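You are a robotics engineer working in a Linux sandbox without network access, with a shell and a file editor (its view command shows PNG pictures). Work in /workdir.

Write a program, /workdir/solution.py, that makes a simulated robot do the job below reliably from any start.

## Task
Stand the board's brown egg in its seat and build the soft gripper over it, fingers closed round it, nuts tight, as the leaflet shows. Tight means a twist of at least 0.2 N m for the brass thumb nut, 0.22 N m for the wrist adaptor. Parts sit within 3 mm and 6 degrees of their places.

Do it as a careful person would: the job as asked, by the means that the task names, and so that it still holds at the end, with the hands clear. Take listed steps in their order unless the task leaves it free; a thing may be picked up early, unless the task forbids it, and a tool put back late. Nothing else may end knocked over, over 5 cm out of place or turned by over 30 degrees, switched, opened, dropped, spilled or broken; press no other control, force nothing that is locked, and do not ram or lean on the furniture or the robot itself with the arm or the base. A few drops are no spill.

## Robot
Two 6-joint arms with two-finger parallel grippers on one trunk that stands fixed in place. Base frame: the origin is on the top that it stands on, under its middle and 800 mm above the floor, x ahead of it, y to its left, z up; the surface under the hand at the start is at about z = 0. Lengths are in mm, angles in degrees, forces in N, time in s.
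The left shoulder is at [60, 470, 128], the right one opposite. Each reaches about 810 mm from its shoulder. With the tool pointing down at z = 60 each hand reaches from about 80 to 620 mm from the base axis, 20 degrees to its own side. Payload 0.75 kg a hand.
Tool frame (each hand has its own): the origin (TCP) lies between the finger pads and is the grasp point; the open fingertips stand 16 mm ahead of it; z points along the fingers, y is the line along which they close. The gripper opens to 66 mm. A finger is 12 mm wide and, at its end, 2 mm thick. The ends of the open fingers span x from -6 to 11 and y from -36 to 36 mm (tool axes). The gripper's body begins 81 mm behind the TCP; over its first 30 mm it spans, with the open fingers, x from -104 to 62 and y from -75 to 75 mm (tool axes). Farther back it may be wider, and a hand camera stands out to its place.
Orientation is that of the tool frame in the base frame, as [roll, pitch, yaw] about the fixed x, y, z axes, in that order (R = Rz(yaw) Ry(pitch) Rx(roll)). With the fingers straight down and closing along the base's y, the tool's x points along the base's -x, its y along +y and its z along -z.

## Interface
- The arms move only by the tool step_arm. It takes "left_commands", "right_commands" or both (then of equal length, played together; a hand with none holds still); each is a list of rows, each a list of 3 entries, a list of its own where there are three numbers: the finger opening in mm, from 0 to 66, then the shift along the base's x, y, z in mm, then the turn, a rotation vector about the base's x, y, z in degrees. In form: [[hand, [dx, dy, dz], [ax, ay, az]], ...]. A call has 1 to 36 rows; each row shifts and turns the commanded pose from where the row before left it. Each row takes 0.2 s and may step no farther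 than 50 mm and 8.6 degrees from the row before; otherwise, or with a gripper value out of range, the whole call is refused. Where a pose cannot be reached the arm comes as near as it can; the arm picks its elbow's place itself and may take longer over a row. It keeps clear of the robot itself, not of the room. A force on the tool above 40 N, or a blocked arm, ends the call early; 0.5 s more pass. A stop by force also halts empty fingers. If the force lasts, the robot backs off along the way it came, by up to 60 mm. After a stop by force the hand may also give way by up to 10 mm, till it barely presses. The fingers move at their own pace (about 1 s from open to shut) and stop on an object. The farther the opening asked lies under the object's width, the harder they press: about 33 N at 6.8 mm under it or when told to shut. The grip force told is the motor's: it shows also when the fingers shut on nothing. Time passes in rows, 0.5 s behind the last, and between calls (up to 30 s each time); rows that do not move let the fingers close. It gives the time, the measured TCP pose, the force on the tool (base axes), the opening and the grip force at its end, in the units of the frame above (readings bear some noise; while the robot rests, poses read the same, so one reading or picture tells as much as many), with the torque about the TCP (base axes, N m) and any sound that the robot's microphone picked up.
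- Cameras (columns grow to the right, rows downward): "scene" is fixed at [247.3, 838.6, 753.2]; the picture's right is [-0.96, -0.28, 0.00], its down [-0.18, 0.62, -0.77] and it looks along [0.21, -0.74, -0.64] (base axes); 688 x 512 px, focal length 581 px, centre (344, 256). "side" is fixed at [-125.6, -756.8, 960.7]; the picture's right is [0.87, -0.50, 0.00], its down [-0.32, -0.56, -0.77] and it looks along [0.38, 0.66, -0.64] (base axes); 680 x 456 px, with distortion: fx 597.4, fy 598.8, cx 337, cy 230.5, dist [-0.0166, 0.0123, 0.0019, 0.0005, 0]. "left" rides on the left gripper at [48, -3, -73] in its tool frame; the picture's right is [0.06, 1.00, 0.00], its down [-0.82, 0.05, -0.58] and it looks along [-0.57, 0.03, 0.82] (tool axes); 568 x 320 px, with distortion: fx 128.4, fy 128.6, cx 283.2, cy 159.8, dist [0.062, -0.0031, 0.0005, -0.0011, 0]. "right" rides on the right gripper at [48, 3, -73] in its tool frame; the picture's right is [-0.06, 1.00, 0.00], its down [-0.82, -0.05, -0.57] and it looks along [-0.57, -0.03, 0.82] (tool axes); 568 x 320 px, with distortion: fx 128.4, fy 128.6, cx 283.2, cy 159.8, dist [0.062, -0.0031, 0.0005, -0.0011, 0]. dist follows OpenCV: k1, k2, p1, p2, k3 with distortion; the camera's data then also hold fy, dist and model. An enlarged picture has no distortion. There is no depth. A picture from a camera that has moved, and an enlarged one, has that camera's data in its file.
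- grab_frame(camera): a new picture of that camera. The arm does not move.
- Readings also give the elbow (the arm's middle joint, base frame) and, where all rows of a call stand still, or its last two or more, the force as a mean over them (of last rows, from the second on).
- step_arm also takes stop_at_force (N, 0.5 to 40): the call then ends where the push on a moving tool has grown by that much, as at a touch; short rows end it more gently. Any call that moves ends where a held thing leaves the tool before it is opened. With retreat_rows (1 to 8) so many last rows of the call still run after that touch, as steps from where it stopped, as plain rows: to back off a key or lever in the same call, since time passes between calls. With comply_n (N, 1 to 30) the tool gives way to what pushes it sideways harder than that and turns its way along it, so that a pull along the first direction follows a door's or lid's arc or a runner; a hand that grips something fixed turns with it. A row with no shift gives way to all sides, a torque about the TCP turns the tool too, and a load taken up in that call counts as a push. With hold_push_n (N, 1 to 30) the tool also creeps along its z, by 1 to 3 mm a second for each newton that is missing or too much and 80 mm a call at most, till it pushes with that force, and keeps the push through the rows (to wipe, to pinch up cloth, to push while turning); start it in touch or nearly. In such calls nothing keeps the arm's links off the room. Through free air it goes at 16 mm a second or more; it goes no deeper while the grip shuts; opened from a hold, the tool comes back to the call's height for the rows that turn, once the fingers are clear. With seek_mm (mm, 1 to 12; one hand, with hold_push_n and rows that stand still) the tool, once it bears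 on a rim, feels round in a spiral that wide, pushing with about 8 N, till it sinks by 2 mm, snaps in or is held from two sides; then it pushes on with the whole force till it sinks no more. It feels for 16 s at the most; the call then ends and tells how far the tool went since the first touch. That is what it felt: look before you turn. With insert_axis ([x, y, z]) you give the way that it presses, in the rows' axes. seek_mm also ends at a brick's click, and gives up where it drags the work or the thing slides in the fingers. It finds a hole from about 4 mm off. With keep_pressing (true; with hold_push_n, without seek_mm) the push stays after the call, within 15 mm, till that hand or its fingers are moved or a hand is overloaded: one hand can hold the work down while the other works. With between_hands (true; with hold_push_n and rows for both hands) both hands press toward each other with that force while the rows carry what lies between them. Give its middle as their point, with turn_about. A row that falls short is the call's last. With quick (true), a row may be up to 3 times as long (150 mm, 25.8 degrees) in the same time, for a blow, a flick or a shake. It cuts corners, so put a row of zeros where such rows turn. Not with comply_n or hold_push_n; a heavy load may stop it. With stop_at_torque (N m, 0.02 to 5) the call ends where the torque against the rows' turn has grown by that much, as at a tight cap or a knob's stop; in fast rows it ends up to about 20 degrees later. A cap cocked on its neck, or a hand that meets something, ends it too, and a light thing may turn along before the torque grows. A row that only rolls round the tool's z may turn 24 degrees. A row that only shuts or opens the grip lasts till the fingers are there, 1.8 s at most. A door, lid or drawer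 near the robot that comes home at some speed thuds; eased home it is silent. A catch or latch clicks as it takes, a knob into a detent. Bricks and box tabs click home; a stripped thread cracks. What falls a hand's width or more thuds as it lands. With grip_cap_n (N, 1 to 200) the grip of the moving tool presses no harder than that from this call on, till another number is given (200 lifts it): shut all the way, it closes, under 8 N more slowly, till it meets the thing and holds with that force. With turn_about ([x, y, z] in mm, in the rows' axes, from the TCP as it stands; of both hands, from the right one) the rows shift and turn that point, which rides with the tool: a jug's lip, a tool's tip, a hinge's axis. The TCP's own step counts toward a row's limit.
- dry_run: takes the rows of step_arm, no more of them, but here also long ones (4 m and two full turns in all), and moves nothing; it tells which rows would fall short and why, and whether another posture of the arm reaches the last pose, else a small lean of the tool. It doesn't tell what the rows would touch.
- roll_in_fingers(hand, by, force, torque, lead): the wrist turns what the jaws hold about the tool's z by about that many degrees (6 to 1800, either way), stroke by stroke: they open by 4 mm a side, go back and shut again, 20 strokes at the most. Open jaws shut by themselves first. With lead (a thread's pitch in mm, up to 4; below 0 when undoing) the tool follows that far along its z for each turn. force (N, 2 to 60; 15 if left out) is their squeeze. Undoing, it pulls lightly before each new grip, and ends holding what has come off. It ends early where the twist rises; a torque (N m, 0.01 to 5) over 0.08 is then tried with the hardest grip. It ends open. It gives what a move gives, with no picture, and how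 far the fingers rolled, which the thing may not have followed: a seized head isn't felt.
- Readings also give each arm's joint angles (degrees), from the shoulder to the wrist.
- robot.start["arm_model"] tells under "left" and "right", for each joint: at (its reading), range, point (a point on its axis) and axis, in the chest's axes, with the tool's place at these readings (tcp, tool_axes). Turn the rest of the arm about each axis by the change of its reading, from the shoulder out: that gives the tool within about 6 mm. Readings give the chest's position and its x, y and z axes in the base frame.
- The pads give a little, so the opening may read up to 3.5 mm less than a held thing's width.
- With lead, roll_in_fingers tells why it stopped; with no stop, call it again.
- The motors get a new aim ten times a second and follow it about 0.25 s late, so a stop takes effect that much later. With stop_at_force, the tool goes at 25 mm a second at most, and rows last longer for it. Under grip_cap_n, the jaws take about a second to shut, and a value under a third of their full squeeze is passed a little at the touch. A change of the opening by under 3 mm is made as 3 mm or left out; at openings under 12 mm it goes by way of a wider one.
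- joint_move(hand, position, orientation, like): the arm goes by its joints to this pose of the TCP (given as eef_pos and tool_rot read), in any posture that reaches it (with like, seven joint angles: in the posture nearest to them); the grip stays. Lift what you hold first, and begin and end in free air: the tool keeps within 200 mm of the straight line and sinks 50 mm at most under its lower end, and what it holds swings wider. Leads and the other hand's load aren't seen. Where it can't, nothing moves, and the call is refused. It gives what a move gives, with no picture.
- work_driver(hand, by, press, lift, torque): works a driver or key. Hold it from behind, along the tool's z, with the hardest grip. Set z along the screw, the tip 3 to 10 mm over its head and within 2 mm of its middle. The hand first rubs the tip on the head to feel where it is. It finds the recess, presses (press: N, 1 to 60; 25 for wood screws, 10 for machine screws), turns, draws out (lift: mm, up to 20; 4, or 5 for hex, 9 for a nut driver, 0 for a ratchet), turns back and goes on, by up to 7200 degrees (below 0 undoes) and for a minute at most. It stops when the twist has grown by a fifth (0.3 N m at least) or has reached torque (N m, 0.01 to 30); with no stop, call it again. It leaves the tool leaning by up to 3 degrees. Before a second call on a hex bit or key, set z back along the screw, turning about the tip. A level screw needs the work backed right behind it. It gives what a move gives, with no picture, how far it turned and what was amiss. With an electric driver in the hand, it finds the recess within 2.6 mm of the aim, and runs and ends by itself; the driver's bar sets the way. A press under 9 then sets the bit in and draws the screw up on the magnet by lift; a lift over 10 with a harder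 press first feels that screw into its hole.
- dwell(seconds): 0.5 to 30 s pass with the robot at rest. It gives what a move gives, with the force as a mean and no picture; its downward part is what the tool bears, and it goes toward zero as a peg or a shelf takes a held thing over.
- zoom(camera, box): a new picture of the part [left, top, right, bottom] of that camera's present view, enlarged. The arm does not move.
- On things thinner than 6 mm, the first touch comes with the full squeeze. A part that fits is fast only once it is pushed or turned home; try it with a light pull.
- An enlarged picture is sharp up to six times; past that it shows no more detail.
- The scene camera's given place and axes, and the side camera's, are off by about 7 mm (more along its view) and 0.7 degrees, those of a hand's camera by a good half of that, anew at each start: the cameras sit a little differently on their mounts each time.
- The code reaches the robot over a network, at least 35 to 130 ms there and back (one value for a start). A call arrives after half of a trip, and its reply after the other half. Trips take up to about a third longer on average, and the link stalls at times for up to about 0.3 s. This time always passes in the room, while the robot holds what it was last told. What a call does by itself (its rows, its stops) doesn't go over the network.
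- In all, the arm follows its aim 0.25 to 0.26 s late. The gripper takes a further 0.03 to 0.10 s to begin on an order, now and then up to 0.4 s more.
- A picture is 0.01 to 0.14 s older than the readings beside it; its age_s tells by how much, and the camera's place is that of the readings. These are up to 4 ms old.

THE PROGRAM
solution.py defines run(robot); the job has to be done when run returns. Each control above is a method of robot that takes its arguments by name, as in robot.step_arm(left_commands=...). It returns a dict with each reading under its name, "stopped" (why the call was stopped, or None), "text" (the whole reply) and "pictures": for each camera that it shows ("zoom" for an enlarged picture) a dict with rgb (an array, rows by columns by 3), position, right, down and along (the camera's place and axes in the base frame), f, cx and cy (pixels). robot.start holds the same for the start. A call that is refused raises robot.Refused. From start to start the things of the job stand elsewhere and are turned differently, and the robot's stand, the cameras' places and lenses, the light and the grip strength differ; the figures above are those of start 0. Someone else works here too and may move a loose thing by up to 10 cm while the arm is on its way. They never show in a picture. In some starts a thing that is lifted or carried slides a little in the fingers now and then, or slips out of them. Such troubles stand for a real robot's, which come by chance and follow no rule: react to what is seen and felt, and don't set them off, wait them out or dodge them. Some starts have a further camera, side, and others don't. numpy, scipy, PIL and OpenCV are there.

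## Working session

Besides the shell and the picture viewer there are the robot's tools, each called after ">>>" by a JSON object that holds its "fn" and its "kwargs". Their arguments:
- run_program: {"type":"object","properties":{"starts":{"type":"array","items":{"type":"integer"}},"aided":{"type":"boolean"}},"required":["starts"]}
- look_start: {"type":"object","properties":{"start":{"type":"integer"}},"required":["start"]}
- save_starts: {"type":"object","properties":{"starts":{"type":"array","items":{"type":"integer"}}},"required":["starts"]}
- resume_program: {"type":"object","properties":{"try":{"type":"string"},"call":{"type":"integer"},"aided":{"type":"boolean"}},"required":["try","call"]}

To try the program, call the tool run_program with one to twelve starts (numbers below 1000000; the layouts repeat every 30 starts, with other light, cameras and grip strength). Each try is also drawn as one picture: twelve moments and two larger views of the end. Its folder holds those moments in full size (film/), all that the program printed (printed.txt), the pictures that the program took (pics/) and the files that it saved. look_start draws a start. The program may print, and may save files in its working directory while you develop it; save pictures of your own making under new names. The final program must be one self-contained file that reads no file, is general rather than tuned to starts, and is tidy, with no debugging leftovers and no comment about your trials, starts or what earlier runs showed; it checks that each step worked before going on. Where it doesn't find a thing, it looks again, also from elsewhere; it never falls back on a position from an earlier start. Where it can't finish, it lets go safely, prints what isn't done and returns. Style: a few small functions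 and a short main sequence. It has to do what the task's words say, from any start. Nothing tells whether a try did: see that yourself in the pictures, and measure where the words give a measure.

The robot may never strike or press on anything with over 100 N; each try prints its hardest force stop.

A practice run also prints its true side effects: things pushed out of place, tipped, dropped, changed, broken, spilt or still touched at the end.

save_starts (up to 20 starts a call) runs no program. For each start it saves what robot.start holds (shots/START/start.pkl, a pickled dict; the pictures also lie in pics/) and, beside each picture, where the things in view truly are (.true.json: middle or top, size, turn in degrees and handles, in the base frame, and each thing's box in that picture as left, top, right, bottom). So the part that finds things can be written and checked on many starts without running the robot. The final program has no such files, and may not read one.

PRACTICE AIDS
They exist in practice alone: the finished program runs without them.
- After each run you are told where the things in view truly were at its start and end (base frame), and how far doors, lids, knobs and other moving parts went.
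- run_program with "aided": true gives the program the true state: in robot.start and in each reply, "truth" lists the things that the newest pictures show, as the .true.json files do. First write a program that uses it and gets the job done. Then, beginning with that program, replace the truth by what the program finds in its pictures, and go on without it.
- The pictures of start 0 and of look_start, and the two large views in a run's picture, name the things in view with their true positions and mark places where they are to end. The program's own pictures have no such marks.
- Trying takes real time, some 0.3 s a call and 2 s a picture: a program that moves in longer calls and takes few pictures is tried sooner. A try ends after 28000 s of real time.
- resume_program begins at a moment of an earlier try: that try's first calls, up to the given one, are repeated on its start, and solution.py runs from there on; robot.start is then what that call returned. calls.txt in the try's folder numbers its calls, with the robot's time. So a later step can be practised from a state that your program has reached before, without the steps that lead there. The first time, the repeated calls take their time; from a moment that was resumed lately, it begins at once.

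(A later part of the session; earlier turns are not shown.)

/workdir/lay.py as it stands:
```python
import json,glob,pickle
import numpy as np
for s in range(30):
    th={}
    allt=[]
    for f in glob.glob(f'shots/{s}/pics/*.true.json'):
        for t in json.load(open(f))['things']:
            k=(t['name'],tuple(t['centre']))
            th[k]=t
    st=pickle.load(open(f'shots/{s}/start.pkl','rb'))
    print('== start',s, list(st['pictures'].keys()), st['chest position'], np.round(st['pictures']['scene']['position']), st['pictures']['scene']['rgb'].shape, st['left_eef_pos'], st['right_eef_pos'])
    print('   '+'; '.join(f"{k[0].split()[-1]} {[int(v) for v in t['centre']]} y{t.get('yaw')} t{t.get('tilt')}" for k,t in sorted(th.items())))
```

```bash
cd /workdir; cat src/e_arm.py src/f_space.py src/g_cell.py; cat build.py
```

```text
# -------------------------------------------------------------------------------------------------- arms

UPPER_ARM, FOREARM, WRIST, BEND = 305.9, 300.0, 199.8, 11.31
LOW, HIGH = np.array([-100, -95, 33, -168, 14, -168]), np.array([100, 66, 165, 168, 121, 168])
FRICTION = np.array([.22, .55, .45, .12, .15, .22])
PLAY = np.array([.05, .06, .1, .12, .12, .15])
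WIDEST = 66
HAND = Shape().block(rect(-22, 26, -76, 76), -100, -76).block(rect(-112, -30, -22, 22), -135, -90)
HAND = HAND.block(rect(24, 62, -10, 10), -100, -75).block(rect(-32, 32, -32, 32), -225, -100).done()
LINK = Shape().block(rect(-34, 34, -34, 34), -25, 320).done()


def spin(axis, degrees):
    """Like about(), for the y or z axis, and quicker."""
    i, j = (2, 0) if axis is Y else (0, 1)
    T = np.tile(np.eye(4), np.shape(degrees) + (1, 1))
    T[..., i, i] = T[..., j, j] = np.cos(np.radians(degrees))
    T[..., j, i] = np.sin(np.radians(degrees))
    T[..., i, j] = -T[..., j, i]
    return T


def links(base, side, q):
    """The frames of upper arm, forearm and tool at the joint angles q."""
    q1, q2, q3, q4, q5, q6 = np.moveaxis(q, -1, 0)
    upper = base @ spin(Z, side * q1) @ spin(Y, q2 + BEND)
    fore = upper @ along(Z, UPPER_ARM) @ spin(Y, q3 - BEND)
    wrist = fore @ along(Z, FOREARM) @ spin(Z, side * q4) @ spin(Y, q5) @ spin(Z, side * q6)
    return upper, fore, wrist @ along(Z, WRIST)


def joint_angles(base, side, tool):
    """The joint angles for a pose of the tool, with the elbow up and the wrist bent forward."""
    tool = inv(base) @ tool
    x, y, z = np.moveaxis(move(tool, -WRIST * Z), -1, 0)
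    cos = (x * x + y * y + z * z - UPPER_ARM ** 2 - FOREARM ** 2) / (2 * UPPER_ARM * FOREARM)
    elbow = np.arccos(np.clip(cos, -1, 1))
    lean = np.arctan2(np.hypot(x, y), z) - np.arctan2(FOREARM * np.sin(elbow), UPPER_ARM + FOREARM * np.cos(elbow))
    waist, lean, elbow = np.degrees([np.arctan2(y, x), lean, elbow])
    R = spin(Y, -lean - elbow) @ spin(Z, -waist) @ tool
    roll, pitch, turn = np.degrees([np.arctan2(R[..., 1, 2], R[..., 0, 2]), np.arccos(R[..., 2, 2].clip(-1, 1)),
                                    np.arctan2(R[..., 2, 1], -R[..., 2, 0])])
    return np.stack([side * waist, lean - BEND, elbow + BEND, side * roll, pitch, side * turn], -1)


def leeway(q):
    """How far the joints are from the ends of their useful range."""
    return np.minimum(q - LOW, HIGH - q).min(-1)


@lru_cache(64)
def hand_spheres(opening):
    """Spheres that cover the hand, as x, y, z and radius in the tool frame."""
    finger = [(x, y, z, 0) for z in (15.5, 11, 6, 0, -7, -15) for y in (.1 * (15.5 - z), 2 + .44 * (15.5 - z))
              for x in np.linspace(-.8 - .36 * (15.5 - z), 9 + .22 * (15.5 - z), 3 + (z < 8) + (z < -3))]
    finger += [(x, y, z, r) for y, z, r, xs in ((12, -24, 9, (-8, 1, 11)), (16, -37, 11, (-12, 1, 13)),
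                                                (20, -52, 16, (-14, 1, 16)), (22, -68, 18, (-7, 9))) for x in xs]
    fingers = [(x, side * (y + opening / 2), z, r) for x, y, z, r in finger for side in (1, -1)]
    rail = [(x, y, -89, 17) for x in (-8, 12) for y in np.linspace(-64, 64, 7)]
    cameras = [(52, 0, -85, 16), (32, 0, -95, 14), (-86, 0, -113, 32), (-50, 0, -106, 22)]
    return np.array(fingers + rail + cameras + [(0, 0, z, 40) for z in (-128, -165, -200)])


class Arm:
    """One arm: its motors' angles, and the errors that tell where its tool truly is."""

    def __init__(self, robot, name):
        self.robot, self.name, self.side = robot, name, 1 if name == 'right' else -1
        chest = frame(np.array(robot.start['chest axes']).T, robot.start['chest position'])
        self.shoulder = pose(at=move(chest, np.array(robot.start['arm_model'][name]['point'][1])))
        self.errors = np.zeros(18)  # the shoulder's twist, the joints' offsets, the joints' passing play
        self.parent, self.span, self.load = None, slice(0), None
        self.lean, self.travel, self.opening, self.q = np.zeros(6), 0, WIDEST, None
        self.read(robot.start)

    def read(self, reply):
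        axes = Rotation.from_euler('xyz', reply[self.name + '_tool_rot'], degrees=True).as_matrix()
        self.reading = frame(axes, reply[self.name + '_eef_pos'])
        self.q = joint_angles(self.shoulder, self.side, self.reading)
        self.width = float(np.clip(reply[self.name + '_grip_width'], 0, WIDEST))
        self.force = np.array(reply[self.name + '_wrist_force'])
        self.torque = np.array(reply[self.name + '_wrist_torque'])

    def frames(self, q, errors=None):
        errors = self.errors if errors is None else errors
        return links(self.shoulder @ untwist(errors[..., :6]), self.side, q + errors[..., 6:12] + errors[..., 12:])

    def tool(self, q):
        return self.frames(q)[2]

    def joints(self, tool):
        base = self.shoulder @ untwist(self.errors[:6])
        return joint_angles(base, self.side, tool) - self.errors[6:12] - self.errors[12:]

    def world(self):
        return self.tool(self.q)

    def slope(self):
        return twist(inv(self.world()) @ self.frames(self.q, self.errors + .01 * np.eye(18))[2]).T / .01

    def nudge(self, step):
        self.errors = self.errors + step

    def bodies(self):
        upper, fore, tool = self.frames(self.q)
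        return [(jaws_shape(round(self.width)), tool), (HAND, tool), (LINK, fore), (LINK, upper)]

    def spheres(self, q, opening, extra=np.zeros((0, 4))):
        """Centres and radii of spheres that cover the arm at each of the joint angles q."""
        _, fore, tool = self.frames(q)
        hand = np.r_[hand_spheres(round(opening)), extra]
        centres = np.concatenate([move(tool, hand[:, :3]), move(fore, np.outer(range(0, 300, 50), Z))], -2)
        return centres, np.r_[hand[:, 3], [42] * 6]

    def send(self, path, opening=None, rest=0, **options):
        """Runs through the joint angles of a path, a row each, and pushes each joint through its friction."""
        self.opening = self.opening if opening is None else float(np.clip(opening, 0, WIDEST))
        path = np.reshape(path, (-1, 6))
        for part in np.array_split(path, len(path) // 30 + 1):
            before, steps = self.q, np.diff(np.r_[[self.q], part], axis=0)
            leans = [self.lean]
            for step in steps:
                leans.append(np.clip(leans[-1] + step / .06, -1, 1))
            aims = links(self.shoulder, self.side, np.r_[[before], part] + np.array(leans) * FRICTION)[2]
            shifts, turns = np.diff(aims[:, :3, 3], axis=0), twist(aims[1:] @ inv(aims[:-1]))[:, 3:]
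            rows = [[self.opening, s.tolist(), t.tolist()] for s, t in zip(shifts, turns)]
            rows += [[self.opening, [0, 0, 0], [0, 0, 0]]] * rest
            reply = self.robot.step_arm(**{self.name + '_commands': rows}, **options)
            self.read(reply)
            self.lean, self.travel = leans[-1], self.travel + abs(steps).sum()
            if reply['stopped']:
                self.lean = np.zeros(6)
                return reply['stopped']
        return None

    def paced(self, waypoints, speed):
        """Joint angles through the waypoints, a row apart at this speed, starting and ending softly."""
        waypoints = np.r_[[self.q], np.reshape(waypoints, (-1, 6))]
        fine = np.concatenate([np.linspace(a, b, 12, endpoint=False) for a, b in zip(waypoints, waypoints[1:])]
                              + [waypoints[-1:]])
        tools = self.tool(fine)
        steps = twist(inv(tools[:-1]) @ tools[1:])
        rows = np.max([norm(steps[:, :3], axis=1) / (.2 * speed), norm(steps[:, 3:], axis=1) / min(7, speed / 12),
                       abs(np.diff(fine, axis=0)).max(1) / 12], axis=0)
        rows = np.r_[0, np.cumsum(rows + 1e-9)]
        count = int(np.ceil(rows[-1]))
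        pace = np.r_[.4, np.ones(count - 1), .6] if count > 2 else np.ones(count)
        marks = np.cumsum(pace) / pace.sum() * rows[-1]
        return np.stack([np.interp(marks, rows, column) for column in fine.T], 1)

    def line(self, goal):
        """Joint angles along a straight way of the tool."""
        here = self.world()
        return self.joints(here @ untwist(np.outer(np.linspace(.2, 1, 5), twist(inv(here) @ goal))))


# ------------------------------------------------------------------------------------------- free space

FAR = 25.0
FOAM = rect(-125, 275, -315, 400)
SURROUNDINGS = Shape().block(rect(-900, 900, -1200, 1200), -200, -23).block(FOAM, -30, -8)
SURROUNDINGS = SURROUNDINGS.block(rect(-250, 300, 420, 1000), -30, 70).block(rect(420, 800, -500, 700), -30, 300)
SURROUNDINGS = SURROUNDINGS.block(rect(-150, 300, -900, -420), -30, 30).done()
TRUNK = Shape().rod(55, 0, 70).rod(35, 70, 700).rod(110, 0, 90, at=(60, 470)).rod(110, 0, 90, at=(60, -470)).done()


class Obstacles:
    """The convex solids of some placed shapes."""

    def __init__(self, bodies):
        self.solids = []
        for shape, T in bodies:
            for corners, faces in zip(shape.corners, shape.faces):
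                corners = move(T, corners)
                self.solids.append((corners.min(0) - FAR, corners.max(0) + FAR, (faces @ inv(T)).astype('f')))

    def clearance(self, centres, radii):
        """The least gap of each set of spheres, up to FAR."""
        order = np.argsort((centres[..., 2] - radii).ravel())
        points, radii = centres.reshape(-1, 3)[order].astype('f'), np.resize(radii, order.shape)[order].astype('f')
        (x, y, z), gaps = points.T.copy(), np.full(len(points), FAR)
        bottoms = z - radii
        for low, high, planes in self.solids:
            k = np.searchsorted(bottoms, high[2])
            near = np.flatnonzero((abs(x[:k] - (low[0] + high[0]) / 2) < (high[0] - low[0]) / 2 + radii[:k])
                                  & (abs(y[:k] - (low[1] + high[1]) / 2) < (high[1] - low[1]) / 2 + radii[:k]))
            if len(near):
                depth = (planes[:, :3] @ points[near].T + planes[:, 3:]).max(0)
                gaps[near] = np.minimum(gaps[near], depth - radii[near])
        gaps[order] = gaps.copy()
        return gaps.reshape(centres.shape[:-1]).min(-1, initial=FAR)


def effort(a, b):
    """About the seconds that an arm needs between two sets of joint angles."""
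    return norm((a - b) / (25, 30, 40, 45, 40, 45), axis=-1)


def find_route(arm, goal, clearance, margin=18):
    """Waypoints to the goal that keep clear by the margin, or by what the two ends allow."""
    ends = np.array([arm.q, goal])
    tools, spare = arm.tool(ends), np.minimum(clearance(ends), margin) - 1.5

    def free(a, b):
        q = np.linspace(a, b, int(effort(a, b) * 16) + 3)
        away = norm(arm.tool(q)[:, None, :3, 3] - tools[:, :3, 3], axis=-1)
        return (clearance(q) >= np.minimum((spare + .2 * away).min(1), margin)).all()

    if free(*ends):
        return ends[1:]
    rng = np.random.default_rng(0)
    raised = arm.joints(np.r_[combine(along(Z, [40, 90, 160]), tools), combine(tools, along(Z, [-40, -90]))])
    for count in (60, 240):
        between = ends[0] + rng.uniform(-.1, 1.1, (count, 6)) * (ends[1] - ends[0])
        nodes = np.r_[raised, between + rng.normal((0, -12, -5, 0, 0, 0), (10, 14, 16, 15, 15, 15), (count, 6))]
        nodes = nodes[leeway(nodes) > 0]
        nodes = np.r_[ends, nodes[clearance(nodes) > margin]]
        costs, checked = effort(nodes[:, None], nodes) + .3, set()
        while len(checked) < 3 * count:
            total, before = dijkstra(costs, indices=1, return_predecessors=True)
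            if np.isinf(total[0]):
                break
            path = [0]
            while path[-1] != 1:
                path.append(before[path[-1]])
            for edge in zip(path, path[1:]):
                if edge not in checked and not free(*nodes[list(edge)]):
                    costs[edge] = costs[edge[::-1]] = np.inf
                checked.add(edge)
            if np.isfinite(costs[path[:-1], path[1:]]).all():
                return nodes[path[1:]]
    raise Setback(f'the {arm.name} arm has no free way')


# -------------------------------------------------------------------------------------------- work cell

BOARD_TOP = 23
PARKED = np.array([-8, -30, 95, 0, 95, 0.])
GAZE = pose((0, -6, 0), (48, 0, -73))


class Camera(Thing):
    """A camera, fixed in the room or riding on an arm."""

    def __init__(self, robot, name, arm=None):
        self.name, self.first = name, View(robot.start['pictures'][name])
        super().__init__(None, self.first.told if arm is None else inv(arm.reading) @ self.first.told, arm)
        self.mounts = [self.local]

    def box(self, centre, radius):
        """The part of the picture that shows a ball, at most six times enlarged."""
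        size, middle = self.first.size, move(inv(self.world()), centre)
        pixels = self.first.project(middle + radius * np.r_[np.eye(3), -np.eye(3)])
        half = size / 2 * np.clip((np.ptp(pixels, axis=0) / size).max(), 1 / 6, 1)
        middle = np.clip((pixels.min(0) + pixels.max(0)) / 2, half, size - half)
        return np.r_[middle - half, middle + half].round(1).tolist()


class Cell:
    """The robot with all that it knows of the things about it. It can look and move."""

    def __init__(self, robot):
        self.robot, self.belief, self.parts = robot, Belief(), []
        self.arms = [Arm(robot, name) for name in ('left', 'right')]
        self.fixed = [Camera(robot, name) for name in robot.start['pictures'] if name not in ('left', 'right')]
        for camera in self.fixed:
            self.belief.reset(camera, spread([8, 8, 12], [.8] * 3))
        for arm in self.arms:
            self.belief.reset(arm, spread([4] * 3, [.4, .4, .1], [.8, .8, .8, 2.5, 2.5, 2.5], PLAY))
            arm.camera = self.belief.reset(Camera(robot, arm.name, arm), spread([3.5] * 3, [.3] * 3))
            arm.jaws = self.belief.reset(Thing(None, np.eye(4), arm), np.zeros((6, 6)))
        self.board = Thing(BOARD, np.eye(4))
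        self.stand = Thing(STAND, np.eye(4), self.board)

    def things(self):
        return [self.board, self.stand] + self.parts

    def other(self, arm):
        return self.arms[arm is self.arms[0]]

    def stamp(self, view, camera):
        """Gives a view the present beliefs about its camera and about what may block it."""
        view.camera, view.pose = camera, camera.world()
        view.blockers = [(thing, thing.shape, thing.world()) for thing in self.things()]
        for arm in self.arms:
            view.blockers += [(arm.jaws, *body) for body in arm.bodies()[:1 if arm is camera.parent else 4]]
        return view

    def snap(self, camera, centre=None, radius=None):
        """A new picture: the whole of it, or a ball enlarged."""
        if centre is None:
            view = View(self.robot.grab_frame(camera=camera.name)['pictures'][camera.name])
        else:
            view = View(self.robot.zoom(camera=camera.name, box=camera.box(centre, radius))['pictures']['zoom'])
        arm = camera.parent
        if arm is not None:
            camera.mounts.append(inv(arm.reading) @ view.told)
            mount = camera.mounts[0] @ untwist(np.median(twist(inv(camera.mounts[0]) @ camera.mounts), 0))
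            arm.q = joint_angles(arm.shoulder, arm.side, view.told @ inv(mount))
            kept, play = np.exp(-arm.travel / 25), slice(arm.span.stop - 6, arm.span.stop)
            arm.errors[12:], arm.travel = arm.errors[12:] * kept, 0
            self.belief.cov[play] *= kept
            self.belief.cov[:, play] *= kept
            self.belief.cov[play, play] += spread(PLAY) * (1 - kept ** 2)
        return self.stamp(view, camera)

    def observe(self, thing, view, least=.5):
        """Looks for a thing where it is believed to be. Tells whether it was there, and learns from it."""
        camera = self.stamp(view, view.camera).camera
        if thing.shape is STATION:
            view.blockers = view.blockers[2:]
        doubt = self.belief.doubt(thing, camera)
        fit = track(thing.shape, thing.world(), doubt, view, thing)
        good = fit.score > least and fit.seen > 8 and surprise(fit, doubt) < 40
        if good:
            self.belief.learn(thing, camera, fit)
            self.stamp(view, camera)
        return good

    def obstacles(self, arm, without=()):
        bodies = [(t.shape, t.world()) for t in self.things() if t not in without and t is not arm.load]
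        return Obstacles(bodies + self.other(arm).bodies() + [(SURROUNDINGS, self.board.world()), (TRUNK, pose())])

    def clearance(self, arm, opening=None, without=()):
        """A function that tells the free room of the arm and its load at given joint angles."""
        obstacles, load = self.obstacles(arm, without), np.zeros((0, 4))
        if arm.load is not None:
            load = np.pad(move(arm.load.local, arm.load.shape.points), ((0, 0), (0, 1)))
        return lambda q: obstacles.clearance(*arm.spheres(q, arm.width if opening is None else opening, load))

    def go(self, arm, goal, speed=200, opening=None):
        """Takes the arm round all obstacles to these joint angles."""
        if abs(goal - arm.q).max() > .3:
            route = find_route(arm, goal, self.clearance(arm, max(arm.width, opening or 0)))
            if arm.send(arm.paced(route, speed), opening, rest=1) or abs(goal - arm.q).max() > 6:
                raise Setback(f'the {arm.name} arm did not get through')

    def park(self, arm):
        self.go(arm, PARKED)

    def viewpoints(self, arm, target, distance, tilts):
        """Free joint angles from which the hand's camera sees a point, and the directions that it looks from."""
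        looks = combine(spin(Z, np.arange(0, 360, 30)), spin(Y, 180. - np.array(tilts)))
        looks = combine(looks, spin(Z, np.arange(0, 360, 45)))
        q = arm.joints(pose(at=target) @ looks @ along(Z, -distance) @ inv(GAZE))
        good = np.flatnonzero(leeway(q) > 2)
        good = good[self.clearance(arm)(q[good]) > 15]
        return q[good], -looks[good, :3, 2]

    def find_station(self):
        """Finds board and stand in the first pictures, and the cameras' errors with them."""
        xs, ys, yaws = np.arange(200, 520, 6), np.arange(-330, 330, 6), np.arange(-12, 13, 3)
        places = np.stack(np.meshgrid(xs, ys, BOARD_TOP, indexing='ij'), -1)
        edges, votes = STATION.edges[::6], []
        edges = edges[edges[:, 8] >= 0]
        for turn in spin(Z, yaws):
            points, tangents = places + move(turn, edges[:, :3]), move(turn, edges[:, 3:6])
            votes.append(0)
            for view in [camera.first for camera in self.fixed]:
                pixels = view.pixel(points)
                across = (view.pixel(points + tangents) - pixels)[..., ::-1] * (1, -1)
                votes[-1] += cv2.dilate(view.support(pixels, across, 3).mean(-1), np.ones((5, 5)))
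        k, i, j = np.unravel_index(np.argmax([cv2.blur(v, (5, 5)) for v in votes]), np.shape(votes))
        self.board.local = pose(yaws[k] * Z, places[i, j, 0])
        self.belief.reset(self.board, spread(15, 15, .1, .02, .02, 2))
        self.belief.reset(self.stand, spread(1.5, 1.5, .1, .05, .05, .8))
        station = self.belief.reset(Thing(STATION, np.eye(4), self.board), np.zeros((6, 6)))
        for arm in self.arms:
            arm.jaws.shape = jaws_shape(round(arm.width, 1))
            view = self.stamp(arm.camera.first, arm.camera)
            self.observe(arm.jaws, view)
        return station


import glob,sys,os
here=os.path.dirname(os.path.abspath(__file__))
code=''.join(open(f).read() for f in sorted(glob.glob(here+'/src/[a-z]_*.py'))).rstrip()+'\n'
open(here+'/dev/sol.py','w').write(code)
if len(sys.argv)>1:
    extra=''.join('\n\n'+open(here+'/dev/'+f).read() for f in sys.argv[1:] if f!='final')
    open(here+'/solution.py','w').write(code+extra)
```

View /workdir/start0/pics/000_scene.png

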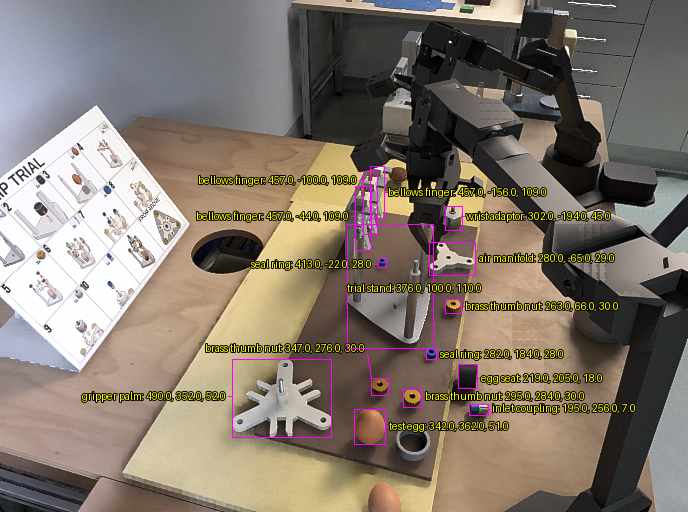

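```bash
cd /workdir; cat dev/hooks.py dev/truth.py dev/t11.py dev/mont.py; python3 lay.py | head -60; ls pics | head -50; ls runs
```

```text
# ---- development aids
import pickle, os, time as _time
def overlay(view, items, scale=1, colour=(0,255,0)):
    im = cv2.resize(view.rgb, None, fx=scale, fy=scale, interpolation=cv2.INTER_CUBIC)
    for k,(shape, T, owner) in enumerate(items):
        uv = np.round((view.marks(shape, T, owner).pixels + .5) * scale - .5).astype(int)
        im[uv[:,1].clip(0,im.shape[0]-1), uv[:,0].clip(0,im.shape[1]-1)] = colour[k] if isinstance(colour,list) else colour
    return im
class Fake:
    def __init__(s, start): s.start = start
import json,glob
import numpy as np
PARTS=['egg seat','test egg','gripper palm','bellows finger','seal ring','air manifold','brass thumb nut','wrist adaptor','inlet coupling','trial stand']
def truth(s):
    th={}
    for f in glob.glob(f'/workdir/shots/{s%30}/pics/*.true.json'):
        for t in json.load(open(f))['things']: th[t['name'],tuple(t['centre'])]=t
    th=list(th.values())
    st=[t for t in th if t['name']=='trial stand']
    if st: o=np.array([st[0]['centre'][0]-16,st[0]['centre'][1],0.])
    else:
        f=[t['centre'] for t in th if t['name']=='bellows finger']; o=np.array([f[0][0]-97,np.mean(f,0)[1]+200,0.])
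    return np.round(o/10)*10,th
from sol import *
exec(open('hooks.py').read())
from truth import truth
from mont import mont
np.set_printoptions(suppress=True,linewidth=190,precision=1)
import sol
_t=sol.track; last=[]
def tr(*a,**k):
    f=_t(*a,**k); last.append(f'{f.score:.2f}/{f.seen:.0f}/{surprise(f,a[2]):.0f}'); return f
sol.track=tr
for s in range(30):
    t0=_time.time(); last.clear()
    c=Cell(Fake(pickle.load(open(f'../shots/{s}/start.pkl','rb')))); st=c.find_station(); o=truth(s)[0]
    e0=twist(c.board.local)[[0,1,5]]-[*o[:2],0]
    for cam in c.fixed+[a.camera for a in c.arms]: c.observe(st,c.stamp(cam.first,cam))
    print(s,e0,twist(c.board.local)[[0,1,5]]-[*o[:2],0],' '.join(last),round(_time.time()-t0,1))
import sys,pickle
from PIL import Image, ImageDraw
import numpy as np
def mont(ims,cols,out='/workdir/pics/m.png',scale=1,labels=None):
    ims=[Image.fromarray(np.asarray(i)) for i in ims]
    w=int(max(i.width for i in ims)*scale); h=int(max(i.height for i in ims)*scale)
    W=Image.new('RGB',(w*cols,h*((len(ims)+cols-1)//cols)))
    for k,im in enumerate(ims):
        im=im.resize((int(im.width*scale),int(im.height*scale)),Image.LANCZOS)
        ImageDraw.Draw(im).text((3,3),str(labels[k] if labels else k),fill=(255,0,0))
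        W.paste(im,((k%cols)*w,(k//cols)*h))
    W.save(out)
if __name__=='__main__':
    D=pickle.load(open(sys.argv[1],'rb'))['shots']; idx=eval(sys.argv[2])
    mont([D[i]['rgb'] for i in idx],int(sys.argv[3]),scale=float(sys.argv[4]) if len(sys.argv)>4 else 1,labels=[f"{i} {D[i]['tag']}" for i in idx])
== start 0 ['scene', 'right', 'left', 'side'] [0.1, 0.0, 127.9] [247. 839. 753.] (512, 688, 3) [312.7, 166.1, 257.8] [345.6, -65.3, 257.2]
   manifold [280, -65, 29] y-90.0 t0; finger [457, -156, 109] y0.0 t0; finger [457, -100, 109] y0.0 t0; finger [457, -44, 109] y0.0 t0; nut [263, 66, 30] y-74.0 t0; nut [295, 284, 30] y-174.0 t0; nut [347, 276, 30] y-73.0 t0; seat [219, 205, 18] y95.0 t83; palm [490, 352, 52] y-42.0 t0; coupling [195, 256, 7] y111.0 t88; ring [282, 184, 28] y-9.0 t0; ring [413, -22, 28] y82.0 t0; ring [518, -156, 21] y102.0 t90; egg [342, 362, 51] y94.0 t0; stand [376, 100, 110] y-90.0 t0; adaptor [302, -194, 45] y-32.0 t0
== start 1 ['scene', 'right', 'left', 'side'] [-0.1, 0.1, 128.2] [ 503. -638.  972.] (512, 688, 3) [286.7, 28.4, 256.6] [320.3, -268.1, 259.7]
   manifold [376, -286, 29] y49.0 t0; finger [456, -256, 109] y0.0 t0; finger [456, -200, 109] y0.0 t0; finger [456, -144, 109] y0.0 t0; nut [269, 113, 30] y53.0 t0; nut [347, 260, 30] y-90.0 t0; nut [478, 90, 30] y-5.0 t0; seat [217, 31, 18] y91.0 t90; palm [501, 202, 52] y166.0 t0; coupling [332, 101, 30] y3.0 t90; ring [340, 204, 28] y77.0 t0; ring [397, -149, 28] y-166.0 t0; ring [502, -144, 28] y51.0 t0; egg [73, 232, 20] y-135.0 t100; stand [376, 0, 110] y-90.0 t0; adaptor [253, -336, 21] y0.0 t90
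== start 2 ['scene', 'right', 'left', 'side'] [-0.0, -0.0, 128.0] [ 857. -441.  939.] (512, 688, 3) [341.8, 88.4, 256.9] [330.2, -256.9, 259.3]
   manifold [259, -206, 29] y-90.0 t0; finger [457, -306, 109] y0.0 t0; finger [457, -250, 109] y0.0 t0; finger [457, -194, 109] y0.0 t0; nut [267, 72, 30] y37.0 t0; nut [275, -21, 30] y77.0 t0; nut [343, 150, 30] y-90.0 t0; seat [343, 213, 37] y69.0 t0; palm [483, 190, 52] y140.0 t0; coupling [349, 56, 30] y166.0 t88; ring [349, -184, 28] y4.0 t0; ring [397, -331, 28] y-132.0 t0; ring [514, -186, 23] y-37.0 t41; egg [280, 208, 53] y-90.0 t0; stand [376, -50, 110] y-90.0 t0; adaptor [315, -340, 45] y14.0 t0
== start 3 ['scene', 'right', 'left', 'side'] [0.0, -0.2, 127.8] [377. 786. 710.] (512, 688, 3) [268.6, 107.1, 291.8] [332.7, -115.6, 257.2]
   manifold [226, -167, 29] y174.0 t0; finger [406, -256, 109] y0.0 t0; finger [407, -200, 109] y0.0 t0; finger [407, -144, 109] y0.0 t0; nut [289, 261, 30] y-99.0 t0; nut [310, 210, 30] y41.0 t0; nut [443, 137, 30] y-21.0 t0; seat [218, 192, 37] y23.0 t0; palm [455, 263, 52] y-69.0 t0; coupling [198, 18, 30] y-141.0 t88; ring [383, -317, 12] y-2.0 t90; ring [421, -77, 28] y-175.0 t0; ring [451, -166, 28] y-118.0 t0; egg [507, 23, 34] y-105.0 t88; stand [326, 0, 110] y-90.0 t0; adaptor [336, -118, 45] y-74.0 t0
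== start 4 ['scene', 'right', 'left', 'side'] [-0.0, 0.1, 127.8] [ 286. -796.  924.] (512, 688, 3) [300.4, 187.2, 259.0] [265.8, -639.5, 281.5]
   manifold [274, -157, 29] y-176.0 t0; finger [456, -256, 109] y0.0 t0; finger [457, -200, 109] y0.0 t0; finger [457, -144, 109] y0.0 t0; nut [251, 70, 30] y-39.0 t0; nut [345, 283, 30] y163.0 t0; nut [437, 309, 25] y21.0 t43; seat [251, 183, 37] y78.0 t0; palm [460, 186, 52] y0.0 t0; coupling [514, 70, 27] y26.0 t114; tip [305, -754, 108] yNone tNone; link [305, -753, 85] yNone tNone; ring [377, -260, 28] y83.0 t0; ring [514, -86, 22] y28.0 t33; egg [330, 198, 51] y-125.0 t0; adaptor [260, -237, 45] y-97.0 t0
== start 5 ['scene', 'right', 'left', 'side'] [0.0, -0.1, 128.1] [ -84. -499. 1260.] (512, 688, 3) [345.8, 70.0, 257.0] [299.5, -188.7, 288.5]
   manifold [244, -172, 29] y122.0 t25; finger [456, -256, 109] y0.0 t0; finger [457, -200, 109] y0.0 t0; finger [457, -144, 109] y0.0 t0; nut [196, 132, 8] y84.0 t180; nut [256, 11, 30] y-87.0 t0; nut [326, 158, 30] y178.0 t0; seat [489, 115, 37] y-2.0 t0; palm [475, 293, 52] y57.0 t0; coupling [317, 208, 31] y-173.0 t88; ring [278, -26, 28] y-33.0 t0; ring [353, -178, 28] y26.0 t0; ring [406, -269, 28] y-38.0 t0; egg [280, 258, 53] y-90.0 t0; stand [376, 0, 110] y-90.0 t0; adaptor [330, -268, 45] y-90.0 t0
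== start 6 ['scene', 'right', 'left', 'side'] [-0.1, -0.1, 127.9] [835. 671. 824.] (512, 688, 3) [331.0, 122.6, 257.9] [316.5, -155.7, 258.7]
   manifold [227, -86, 21] y-116.0 t25; finger [457, -206, 109] y0.0 t0; finger [457, -150, 109] y0.0 t0; finger [457, -94, 109] y0.0 t0; nut [355, 263, 30] y-68.0 t0; nut [359, 182, 30] y-44.0 t0; nut [391, -85, 30] y-168.0 t0; seat [253, 105, 37] y-151.0 t0; palm [468, 254, 52] y93.0 t0; coupling [424, 360, 26] y60.0 t112; ring [327, -61, 28] y-150.0 t0; ring [502, -163, 28] y-45.0 t0; ring [519, 28, 21] y-90.0 t90; egg [299, 216, 51] y-108.0 t0; stand [376, 50, 110] y-90.0 t0; adaptor [353, -234, 45] y-75.0 t0
== start 7 ['scene', 'right', 'left', 'side'] [0.1, -0.0, 127.9] [ 594. -741.  686.] (512, 688, 3) [326.6, 135.2, 257.9] [309.3, -170.9, 258.0]
   manifold [238, -75, 26] y-8.0 t30; finger [457, -156, 109] y0.0 t0; finger [457, -100, 109] y0.0 t0; finger [457, -44, 109] y0.0 t0; nut [328, 225, 30] y-103.0 t0; nut [333, 377, 30] y155.0 t0; nut [363, -68, 30] y0.0 t0; seat [268, 13, 37] y13.0 t0; palm [467, 350, 52] y-123.0 t0; coupling [246, 64, 30] y-152.0 t86; ring [297, -155, 28] y-42.0 t0; ring [481, 157, 28] y62.0 t0; ring [492, -4, 28] y-45.0 t0; egg [280, 358, 53] y-90.0 t0; stand [376, 100, 110] y-90.0 t0; adaptor [397, -174, 45] y-119.0 t0
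== start 8 ['scene', 'right', 'left', 'side'] [-0.1, -0.1, 128.1] [ 448. -580.  856.] (512, 688, 3) [267.1, 111.7, 302.9] [329.8, -124.0, 257.4]
   manifold [230, -115, 29] y-90.0 t0; finger [407, -206, 109] y0.0 t0; finger [407, -150, 109] y0.0 t0; finger [407, -94, 109] y0.0 t0; nut [200, -24, 30] y14.0 t0; nut [391, 365, 27] y4.0 t90; nut [451, -40, 30] y6.0 t0; seat [439, 91, 37] y-111.0 t0; palm [398, 250, 52] y-90.0 t0; coupling [129, 162, 7] y-60.0 t90; ring [366, -151, 28] y17.0 t0; ring [423, 20, 28] y-77.0 t0; ring [464, -138, 19] y145.0 t0; egg [282, 318, 51] y-35.0 t0; stand [326, 50, 110] y-90.0 t0; adaptor [314, -139, 45] y178.0 t0
== start 9 ['scene', 'right', 'left', 'side'] [0.2, 0.1, 127.9] [ 588. -729.  787.] (512, 688, 3) [348.2, 61.3, 257.0] [283.1, -213.0, 295.1]
   manifold [252, -162, 29] y-37.0 t0; finger [456, -256, 109] y0.0 t0; finger [457, -200, 109] y0.0 t0; finger [457, -144, 109] y0.0 t0; nut [211, 76, 8] y-6.0 t180; nut [262, -69, 30] y-102.0 t0; nut [263, 131, 30] y-98.0 t0; seat [497, -14, 37] y-13.0 t0; palm [458, 209, 52] y72.0 t0; coupling [324, 131, 30] y154.0 t88; ring [337, -318, 10] y58.0 t180; ring [367, -256, 28] y-93.0 t0; ring [414, -319, 10] y-153.0 t180; egg [247, -4, 51] y-173.0 t0; stand [376, 0, 110] y-90.0 t0; adaptor [287, -287, 45] y71.0 t0
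== start 10 ['scene', 'right', 'left', 'side'] [-0.1, -0.2, 128.1] [ 265. -814.  380.] (512, 688, 3) [296.5, 192.6, 258.9] [338.5, -99.3, 257.0]
   manifold [254, -96, 29] y89.0 t0; finger [407, -156, 109] y0.0 t0; finger [407, -100, 109] y0.0 t0; finger [407, -44, 109] y0.0 t0; nut [248, 233, 30] y151.0 t0; nut [259, 388, 30] y88.0 t0; nut [448, 155, 30] y-89.0 t0; seat [196, 209, 37] y-90.0 t0; palm [376, 346, 52] y91.0 t0; coupling [245, 275, 30] y-151.0 t88; ring [211, 107, 28] y18.0 t0; ring [357, -59, 28] y85.0 t0; ring [384, 219, 28] y-69.0 t0; egg [75, 328, 20] y62.0 t99; stand [326, 100, 110] y-90.0 t0; adaptor [231, -196, 45] y-49.0 t0
== start 11 ['scene', 'right', 'left', 'side'] [0.0, 0.0, 128.0] [ 458. -847.  918.] (512, 688, 3) [329.7, 127.2, 258.0] [259.2, -648.3, 295.6]
   manifold [280, -115, 29] y-90.0 t0; finger [457, -206, 109] y0.0 t0; finger [457, -150, 109] y0.0 t0; finger [457, -94, 109] y0.0 t0; nut [208, -25, 8] y-120.0 t180; nut [347, 310, 30] y-90.0 t0; nut [487, -3, 30] y-152.0 t0; seat [216, 176, 18] y101.0 t90; palm [499, 270, 52] y-149.0 t0; coupling [259, 112, 30] y-120.0 t90; tip [305, -704, 108] yNone tNone; ring [439, -263, 12] y-174.0 t81; ring [473, 39, 28] y77.0 t0; ring [491, -247, 28] y-73.0 t0; egg [193, 285, 20] y-42.0 t99; adaptor [204, -227, 21] y-87.0 t90
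== start 12 ['scene', 'right', 'left', 'side'] [-0.1, 0.1, 128.1] [377. 848. 656.] (512, 688, 3) [336.9, 105.0, 257.2] [321.2, -145.4, 258.0]
   manifold [264, -119, 29] y-94.0 t0; finger [457, -206, 109] y0.0 t0; finger [457, -150, 109] y0.0 t0; finger [457, -94, 109] y0.0 t0; nut [267, 119, 30] y-95.0 t0; nut [307, 362, 21] y162.0 t0; nut [416, 363, 27] y-2.0 t90; seat [219, 26, 18] y-105.0 t83; palm [448, 250, 52] y-90.0 t0; coupling [248, -29, 30] y112.0 t88; ring [309, 197, 28] y130.0 t0; ring [343, -242, 28] y-139.0 t0; ring [495, -44, 28] y-63.0 t0; egg [264, 251, 51] y173.0 t0; stand [376, 50, 110] y-90.0 t0; adaptor [295, -289, 26] y167.0 t90
== start 13 ['scene', 'right', 'left', 'side'] [0.0, -0.1, 128.1] [ 51. 960. 712.] (512, 688, 3) [303.3, 288.8, 313.2] [286.5, -21.5, 257.5]
   manifold [397, -7, 29] y94.0 t0; finger [457, -6, 109] y0.0 t0; finger [457, 50, 109] y0.0 t0; finger [457, 106, 109] y0.0 t0; nut [273, 247, 30] y83.0 t0; nut [306, 448, 30] y107.0 t0; nut [339, 384, 30] y124.0 t0; seat [254, 108, 37] y-78.0 t0; palm [496, 506, 52] y-103.0 t0; coupling [366, 561, 21] y75.0 t90; ring [192, 325, 5] y79.0 t0; ring [305, 117, 28] y-177.0 t0; ring [490, -64, 11] y114.0 t68; egg [204, 427, 20] y-49.0 t107; stand [376, 250, 110] y-90.0 t0; adaptor [215, -29, 21] y86.0 t90
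== start 14 ['scene', 'right', 'left', 'side'] [0.1, 0.0, 127.8] [156. 785. 712.] (512, 688, 3) [274.6, 88.9, 284.7] [321.8, -143.5, 258.1]
   manifold [348, -197, 29] y-116.0 t0; finger [457, -206, 109] y0.0 t0; finger [457, -150, 109] y0.0 t0; finger [457, -94, 109] y0.0 t0; nut [289, 196, 30] y-84.0 t0; nut [347, 310, 30] y-90.0 t0; nut [479, 115, 30] y-163.0 t0; seat [267, -3, 37] y-7.0 t0; palm [488, 326, 52] y-35.0 t0; coupling [332, 347, 31] y74.0 t84; ring [278, -45, 28] y-110.0 t0; ring [399, -82, 28] y147.0 t0; ring [487, -14, 28] y152.0 t0; egg [257, 68, 51] y52.0 t0; stand [376, 50, 110] y-90.0 t0; adaptor [201, -198, 21] y87.0 t90
== start 15 ['scene', 'right', 'left', 'side'] [-0.1, 0.0, 128.0] [ 676. -617.  823.] (512, 688, 3) [321.6, 147.0, 258.1] [331.5, -120.2, 257.7]
   manifold [240, -190, 27] y80.0 t27; finger [457, -206, 109] y0.0 t0; finger [457, -150, 109] y0.0 t0; finger [457, -94, 109] y0.0 t0; nut [207, 226, 8] y111.0 t180; nut [325, 197, 30] y63.0 t0; nut [515, -24, 25] y-58.0 t48; seat [351, 318, 37] y-107.0 t0; palm [506, 285, 52] y-83.0 t0; coupling [522, 181, 21] y26.0 t88; ring [225, 110, 5] y-50.0 t180; ring [414, -213, 28] y114.0 t0; ring [514, -79, 21] y-16.0 t22; egg [280, 308, 53] y-90.0 t0; stand [376, 50, 110] y-90.0 t0; adaptor [248, 31, 45] y-85.0 t0
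== start 16 ['scene', 'right', 'left', 'side'] [-0.1, 0.0, 127.8] [270. 890. 662.] (512, 688, 3) [328.0, 131.7, 257.8] [296.8, -191.6, 259.3]
   manifold [212, -110, 29] y-5.0 t0; finger [407, -206, 109] y0.0 t0; finger [407, -150, 109] y0.0 t0; finger [407, -94, 109] y0.0 t0; nut [196, 343, 30] y-177.0 t0; nut [430, -24, 30] y-4.0 t0; nut [445, 94, 30] y-130.0 t0; seat [258, 254, 37] y134.0 t0; palm [398, 250, 52] y-90.0 t0; coupling [379, 348, 31] y-110.0 t88; ring [154, -240, 7] y41.0 t90; ring [357, -219, 28] y-179.0 t0; ring [463, -95, 23] y-53.0 t41; egg [217, 111, 51] y-9.0 t0; stand [326, 50, 110] y-90.0 t0; adaptor [254, -203, 45] y-31.0 t0
== start 17 ['scene', 'right', 'left', 'side'] [0.1, 0.0, 127.8] [-179.  423.  850.] (512, 688, 3) [338.5, 101.9, 257.5] [326.8, -131.9, 257.8]
   manifold [333, -317, 23] y-23.0 t19; finger [457, -256, 109] y0.0 t0; finger [457, -200, 109] y0.0 t0; finger [457, -144, 109] y0.0 t0; nut [261, 63, 30] y-54.0 t0; nut [269, -73, 30] y-40.0 t0; nut [377, 261, 30] y0.0 t0; seat [248, 134, 37] y-22.0 t0; palm [496, 280, 52] y-64.0 t0; coupling [358, 200, 30] y-66.0 t88; ring [225, -203, 5] y24.0 t0; ring [260, -32, 28] y-77.0 t0; ring [312, -235, 28] y68.0 t0; egg [556, 67, 33] y107.0 t107; stand [376, 0, 110] y-90.0 t0; adaptor [501, -48, 45] y30.0 t0
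== start 18 ['scene', 'right', 'left', 'side'] [-0.0, 0.1, 128.1] [ 116. -399.  978.] (512, 688, 3) [321.0, 147.4, 284.6] [325.8, -135.4, 257.8]
   manifold [280, -115, 29] y-90.0 t0; finger [457, -206, 109] y0.0 t0; finger [457, -150, 109] y0.0 t0; finger [457, -94, 109] y0.0 t0; nut [259, 197, 30] y111.0 t0; nut [312, 246, 30] y-4.0 t0; nut [443, 359, 25] y-157.0 t43; seat [221, 14, 18] y94.0 t90; palm [448, 250, 52] y-90.0 t0; coupling [341, 324, 31] y127.0 t88; ring [406, -232, 28] y168.0 t0; ring [446, -264, 12] y171.0 t90; ring [482, 14, 28] y-171.0 t0; egg [280, 308, 53] y-90.0 t0; stand [376, 50, 110] y-90.0 t0; adaptor [345, -225, 45] y41.0 t0
== start 19 ['scene', 'right', 'left', 'side'] [-0.0, 0.3, 128.0] [ 250. 1040.  865.] (512, 688, 3) [285.5, 38.1, 257.1] [300.2, -291.8, 343.8]
   manifold [271, -261, 29] y-154.0 t0; finger [457, -306, 109] y0.0 t0; finger [457, -250, 109] y0.0 t0; finger [457, -194, 109] y0.0 t0; nut [252, -90, 30] y-40.0 t0; nut [252, 49, 30] y-58.0 t0; nut [340, 174, 30] y71.0 t0; seat [489, 38, 37] y1.0 t0; palm [469, 190, 52] y34.0 t0; coupling [343, 216, 31] y-130.0 t90; ring [255, -37, 28] y-141.0 t0; ring [257, -161, 28] y-40.0 t0; ring [502, -93, 28] y-103.0 t0; egg [280, 208, 53] y-90.0 t0; stand [376, -50, 110] y-90.0 t0; adaptor [484, -390, 26] y0.0 t90
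== start 20 ['scene', 'right', 'left', 'side'] [0.1, -0.0, 128.0] [ 158. -833.  704.] (512, 688, 3) [343.3, 83.2, 256.8] [285.1, -209.7, 304.6]
   manifold [230, -165, 29] y-90.0 t0; finger [406, -256, 109] y0.0 t0; finger [407, -200, 109] y0.0 t0; finger [407, -144, 109] y0.0 t0; nut [203, 143, 30] y-73.0 t0; nut [346, 311, 25] y56.0 t42; nut [445, 5, 30] y-15.0 t0; seat [169, 80, 18] y-85.0 t83; palm [444, 184, 52] y162.0 t0; coupling [257, 150, 30] y-69.0 t90; ring [227, 20, 28] y-53.0 t0; ring [263, 213, 28] y-9.0 t0; ring [296, -187, 28] y56.0 t0; egg [230, 258, 53] y-90.0 t0; stand [326, 0, 110] y-90.0 t0; adaptor [325, -340, 26] y-3.0 t90
== start 21 ['scene', 'right', 'left', 'side'] [0.1, 0.1, 128.2] [965. 415. 897.] (512, 688, 3) [285.1, 43.4, 256.6] [307.4, -173.1, 258.7]
   manifold [270, -203, 29] y166.0 t0; finger [456, -306, 109] y0.0 t0; finger [456, -250, 109] y0.0 t0; finger [457, -194, 109] y0.0 t0; nut [329, 194, 30] y-81.0 t0; nut [484, -6, 30] y51.0 t0; nut [504, 46, 30] y145.0 t0; seat [367, 96, 37] y101.0 t0; palm [507, 181, 52] y-126.0 t0; coupling [252, 122, 31] y-102.0 t90; ring [253, 20, 28] y-167.0 t0; ring [269, -76, 28] y-103.0 t0; ring [484, -100, 28] y54.0 t0; egg [280, 208, 53] y-90.0 t0; stand [376, -50, 110] y-90.0 t0; adaptor [274, -323, 45] y-52.0 t0
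== start 22 ['scene', 'right', 'left', 'side'] [-0.0, 0.0, 128.2] [506. 755. 652.] (512, 688, 3) [285.0, 44.7, 257.1] [298.1, -294.1, 303.9]
   manifold [280, -215, 29] y-90.0 t0; finger [456, -306, 109] y0.0 t0; finger [456, -250, 109] y0.0 t0; finger [457, -194, 109] y0.0 t0; nut [203, 67, 8] y-23.0 t180; nut [307, 117, 30] y8.0 t0; nut [492, 33, 30] y173.0 t0; seat [503, -33, 37] y92.0 t0; palm [477, 202, 52] y-85.0 t0; coupling [190, 225, 7] y-130.0 t88; ring [280, -146, 28] y-171.0 t0; ring [498, -266, 28] y51.0 t0; ring [518, -304, 21] y84.0 t90; egg [251, -9, 51] y-162.0 t0; stand [376, -50, 110] y-90.0 t0; adaptor [384, -271, 45] y-11.0 t0
== start 23 ['scene', 'right', 'left', 'side'] [0.1, 0.2, 128.1] [111. 582. 873.] (512, 688, 3) [300.4, 469.3, 323.6] [287.5, -304.8, 356.1]
   manifold [338, -220, 29] y-54.0 t0; finger [456, -306, 109] y0.0 t0; finger [456, -250, 109] y0.0 t0; finger [457, -194, 109] y0.0 t0; nut [270, -52, 30] y-98.0 t0; nut [347, 210, 30] y-90.0 t0; nut [499, -34, 30] y-96.0 t0; seat [422, 97, 37] y173.0 t0; palm [462, 214, 52] y170.0 t0; coupling [471, 5, 31] y-11.0 t90; ring [344, 104, 28] y-44.0 t0; ring [476, 52, 28] y166.0 t0; ring [493, -370, 10] y120.0 t180; mushroom [325, 424, 21] y-50.0 t166; egg [280, 208, 53] y-90.0 t0; adaptor [517, -100, 42] y106.0 t21
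== start 24 ['scene', 'right', 'left', 'side'] [-0.1, 0.1, 128.0] [ 373. 1052.  935.] (512, 688, 3) [283.3, 58.9, 286.8] [301.9, -183.0, 259.1]
   manifold [280, -115, 29] y-90.0 t0; finger [457, -206, 109] y0.0 t0; finger [457, -150, 109] y0.0 t0; finger [457, -94, 109] y0.0 t0; nut [190, 70, 8] y-33.0 t180; nut [363, 299, 30] y-106.0 t0; nut [411, -114, 30] y-178.0 t0; seat [280, 175, 37] y-90.0 t0; palm [470, 228, 52] y94.0 t0; coupling [192, 17, 7] y87.0 t90; ring [365, -240, 28] y-53.0 t0; ring [412, -174, 28] y-116.0 t0; ring [496, -191, 28] y-147.0 t0; egg [280, 308, 53] y-90.0 t0; stand [376, 50, 110] y-90.0 t0; adaptor [260, -236, 45] y62.0 t0
== start 25 ['scene', 'right', 'left', 'side'] [-0.0, 0.1, 128.0] [450. 495. 935.] (512, 688, 3) [281.6, 66.4, 288.7] [295.6, -194.4, 259.2]
   manifold [280, -215, 29] y-90.0 t0; finger [456, -306, 109] y0.0 t0; finger [456, -250, 109] y0.0 t0; finger [457, -194, 109] y0.0 t0; nut [214, 204, 8] y115.0 t180; nut [330, 163, 30] y47.0 t0; nut [372, 259, 23] y-149.0 t14; seat [219, 116, 18] y88.0 t84; palm [448, 150, 52] y-90.0 t0; coupling [270, -50, 30] y-126.0 t88; ring [234, -324, 7] y91.0 t90; ring [255, 31, 28] y67.0 t0; ring [411, -214, 28] y95.0 t0; egg [565, -35, 33] y44.0 t107; stand [376, -50, 110] y-90.0 t0; adaptor [290, -394, 26] y-5.0 t90
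== start 26 ['scene', 'right', 'left', 'side'] [-0.0, 0.0, 127.9] [   8. -692. 1209.] (512, 688, 3) [339.8, 94.7, 256.3] [302.7, -182.4, 259.1]
   manifold [378, -212, 29] y167.0 t0; finger [457, -306, 109] y0.0 t0; finger [457, -250, 109] y0.0 t0; finger [457, -194, 109] y0.0 t0; nut [248, 15, 30] y114.0 t0; nut [342, 81, 30] y25.0 t0; nut [347, 210, 30] y-90.0 t0; seat [333, 137, 37] y-103.0 t0; palm [448, 150, 52] y-90.0 t0; coupling [250, 108, 30] y-159.0 t90; ring [232, -138, 7] y75.0 t90; ring [498, -104, 28] y-129.0 t0; ring [513, -307, 21] y90.0 t90; egg [280, 208, 53] y-90.0 t0; stand [376, -50, 110] y-90.0 t0; adaptor [250, -338, 45] y-4.0 t0
== start 27 ['scene', 'right', 'left', 'side'] [0.0, 0.0, 128.0] [830. 682. 808.] (512, 688, 3) [319.7, 151.6, 258.0] [299.6, -188.1, 259.4]
   manifold [230, -115, 29] y-90.0 t0; finger [407, -206, 109] y0.0 t0; finger [407, -150, 109] y0.0 t0; finger [407, -94, 109] y0.0 t0; nut [156, 78, 8] y-170.0 t180; nut [267, 335, 30] y136.0 t0; nut [323, -69, 30] y-167.0 t0; seat [202, 247, 37] y148.0 t0; palm [412, 287, 52] y-14.0 t0; coupling [292, 221, 30] y116.0 t88; ring [320, -123, 28] y-90.0 t0; ring [463, 80, 19] y-22.0 t0; ring [467, -200, 21] y-90.0 t90; egg [514, 130, 33] y46.0 t107; stand [326, 50, 110] y-90.0 t0; adaptor [163, -6, 21] y92.0 t90
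== start 28 ['scene', 'right', 'left', 'side'] [-0.1, -0.0, 128.1] [ 786. -309.  928.] (512, 688, 3) [277.5, 82.1, 290.8] [309.7, -169.8, 259.0]
   manifold [178, 5, 22] y-72.0 t25; finger [407, -206, 109] y0.0 t0; finger [407, -150, 109] y0.0 t0; finger [407, -94, 109] y0.0 t0; nut [261, 226, 30] y94.0 t0; nut [429, 143, 30] y-80.0 t0; nut [463, 80, 26] y81.0 t53; seat [259, -141, 37] y137.0 t0; palm [413, 337, 52] y41.0 t0; coupling [235, 259, 30] y-92.0 t90; ring [202, 99, 28] y13.0 t0; ring [344, -239, 28] y-152.0 t0; ring [449, -63, 28] y173.0 t0; egg [230, 308, 53] y-90.0 t0; stand [326, 50, 110] y-90.0 t0; adaptor [209, -247, 45] y-113.0 t0
== start 29 ['scene', 'right', 'left', 'side'] [0.2, 0.0, 128.0] [488. 794. 782.] (512, 688, 3) [325.7, 139.4, 278.7] [316.9, -154.3, 258.5]
   manifold [178, -119, 22] y-81.0 t24; finger [407, -206, 109] y0.0 t0; finger [407, -150, 109] y0.0 t0; finger [407, -94, 109] y0.0 t0; nut [179, 286, 13] y89.0 t90; nut [348, 181, 30] y10.0 t0; nut [433, 53, 30] y-86.0 t0; seat [235, 219, 37] y-7.0 t0; palm [433, 332, 52] y-127.0 t0; coupling [218, 108, 30] y119.0 t88; ring [199, -41, 28] y72.0 t0; ring [274, -181, 28] y-171.0 t0; ring [339, -229, 28] y-10.0 t0; egg [418, 167, 51] y-4.0 t0; stand [326, 50, 110] y-90.0 t0; adaptor [470, -239, 42] y-91.0 t17
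leaf.png
m.png
m2.png
sheet.png
sheet1.png
001_start0
004_start0
004_start30
005_start0
005_start30
005_start60
005_start90
006_start0
006_start1
006_start22
007_start0
008_start0
008_start7
009_start0
010_start0
```

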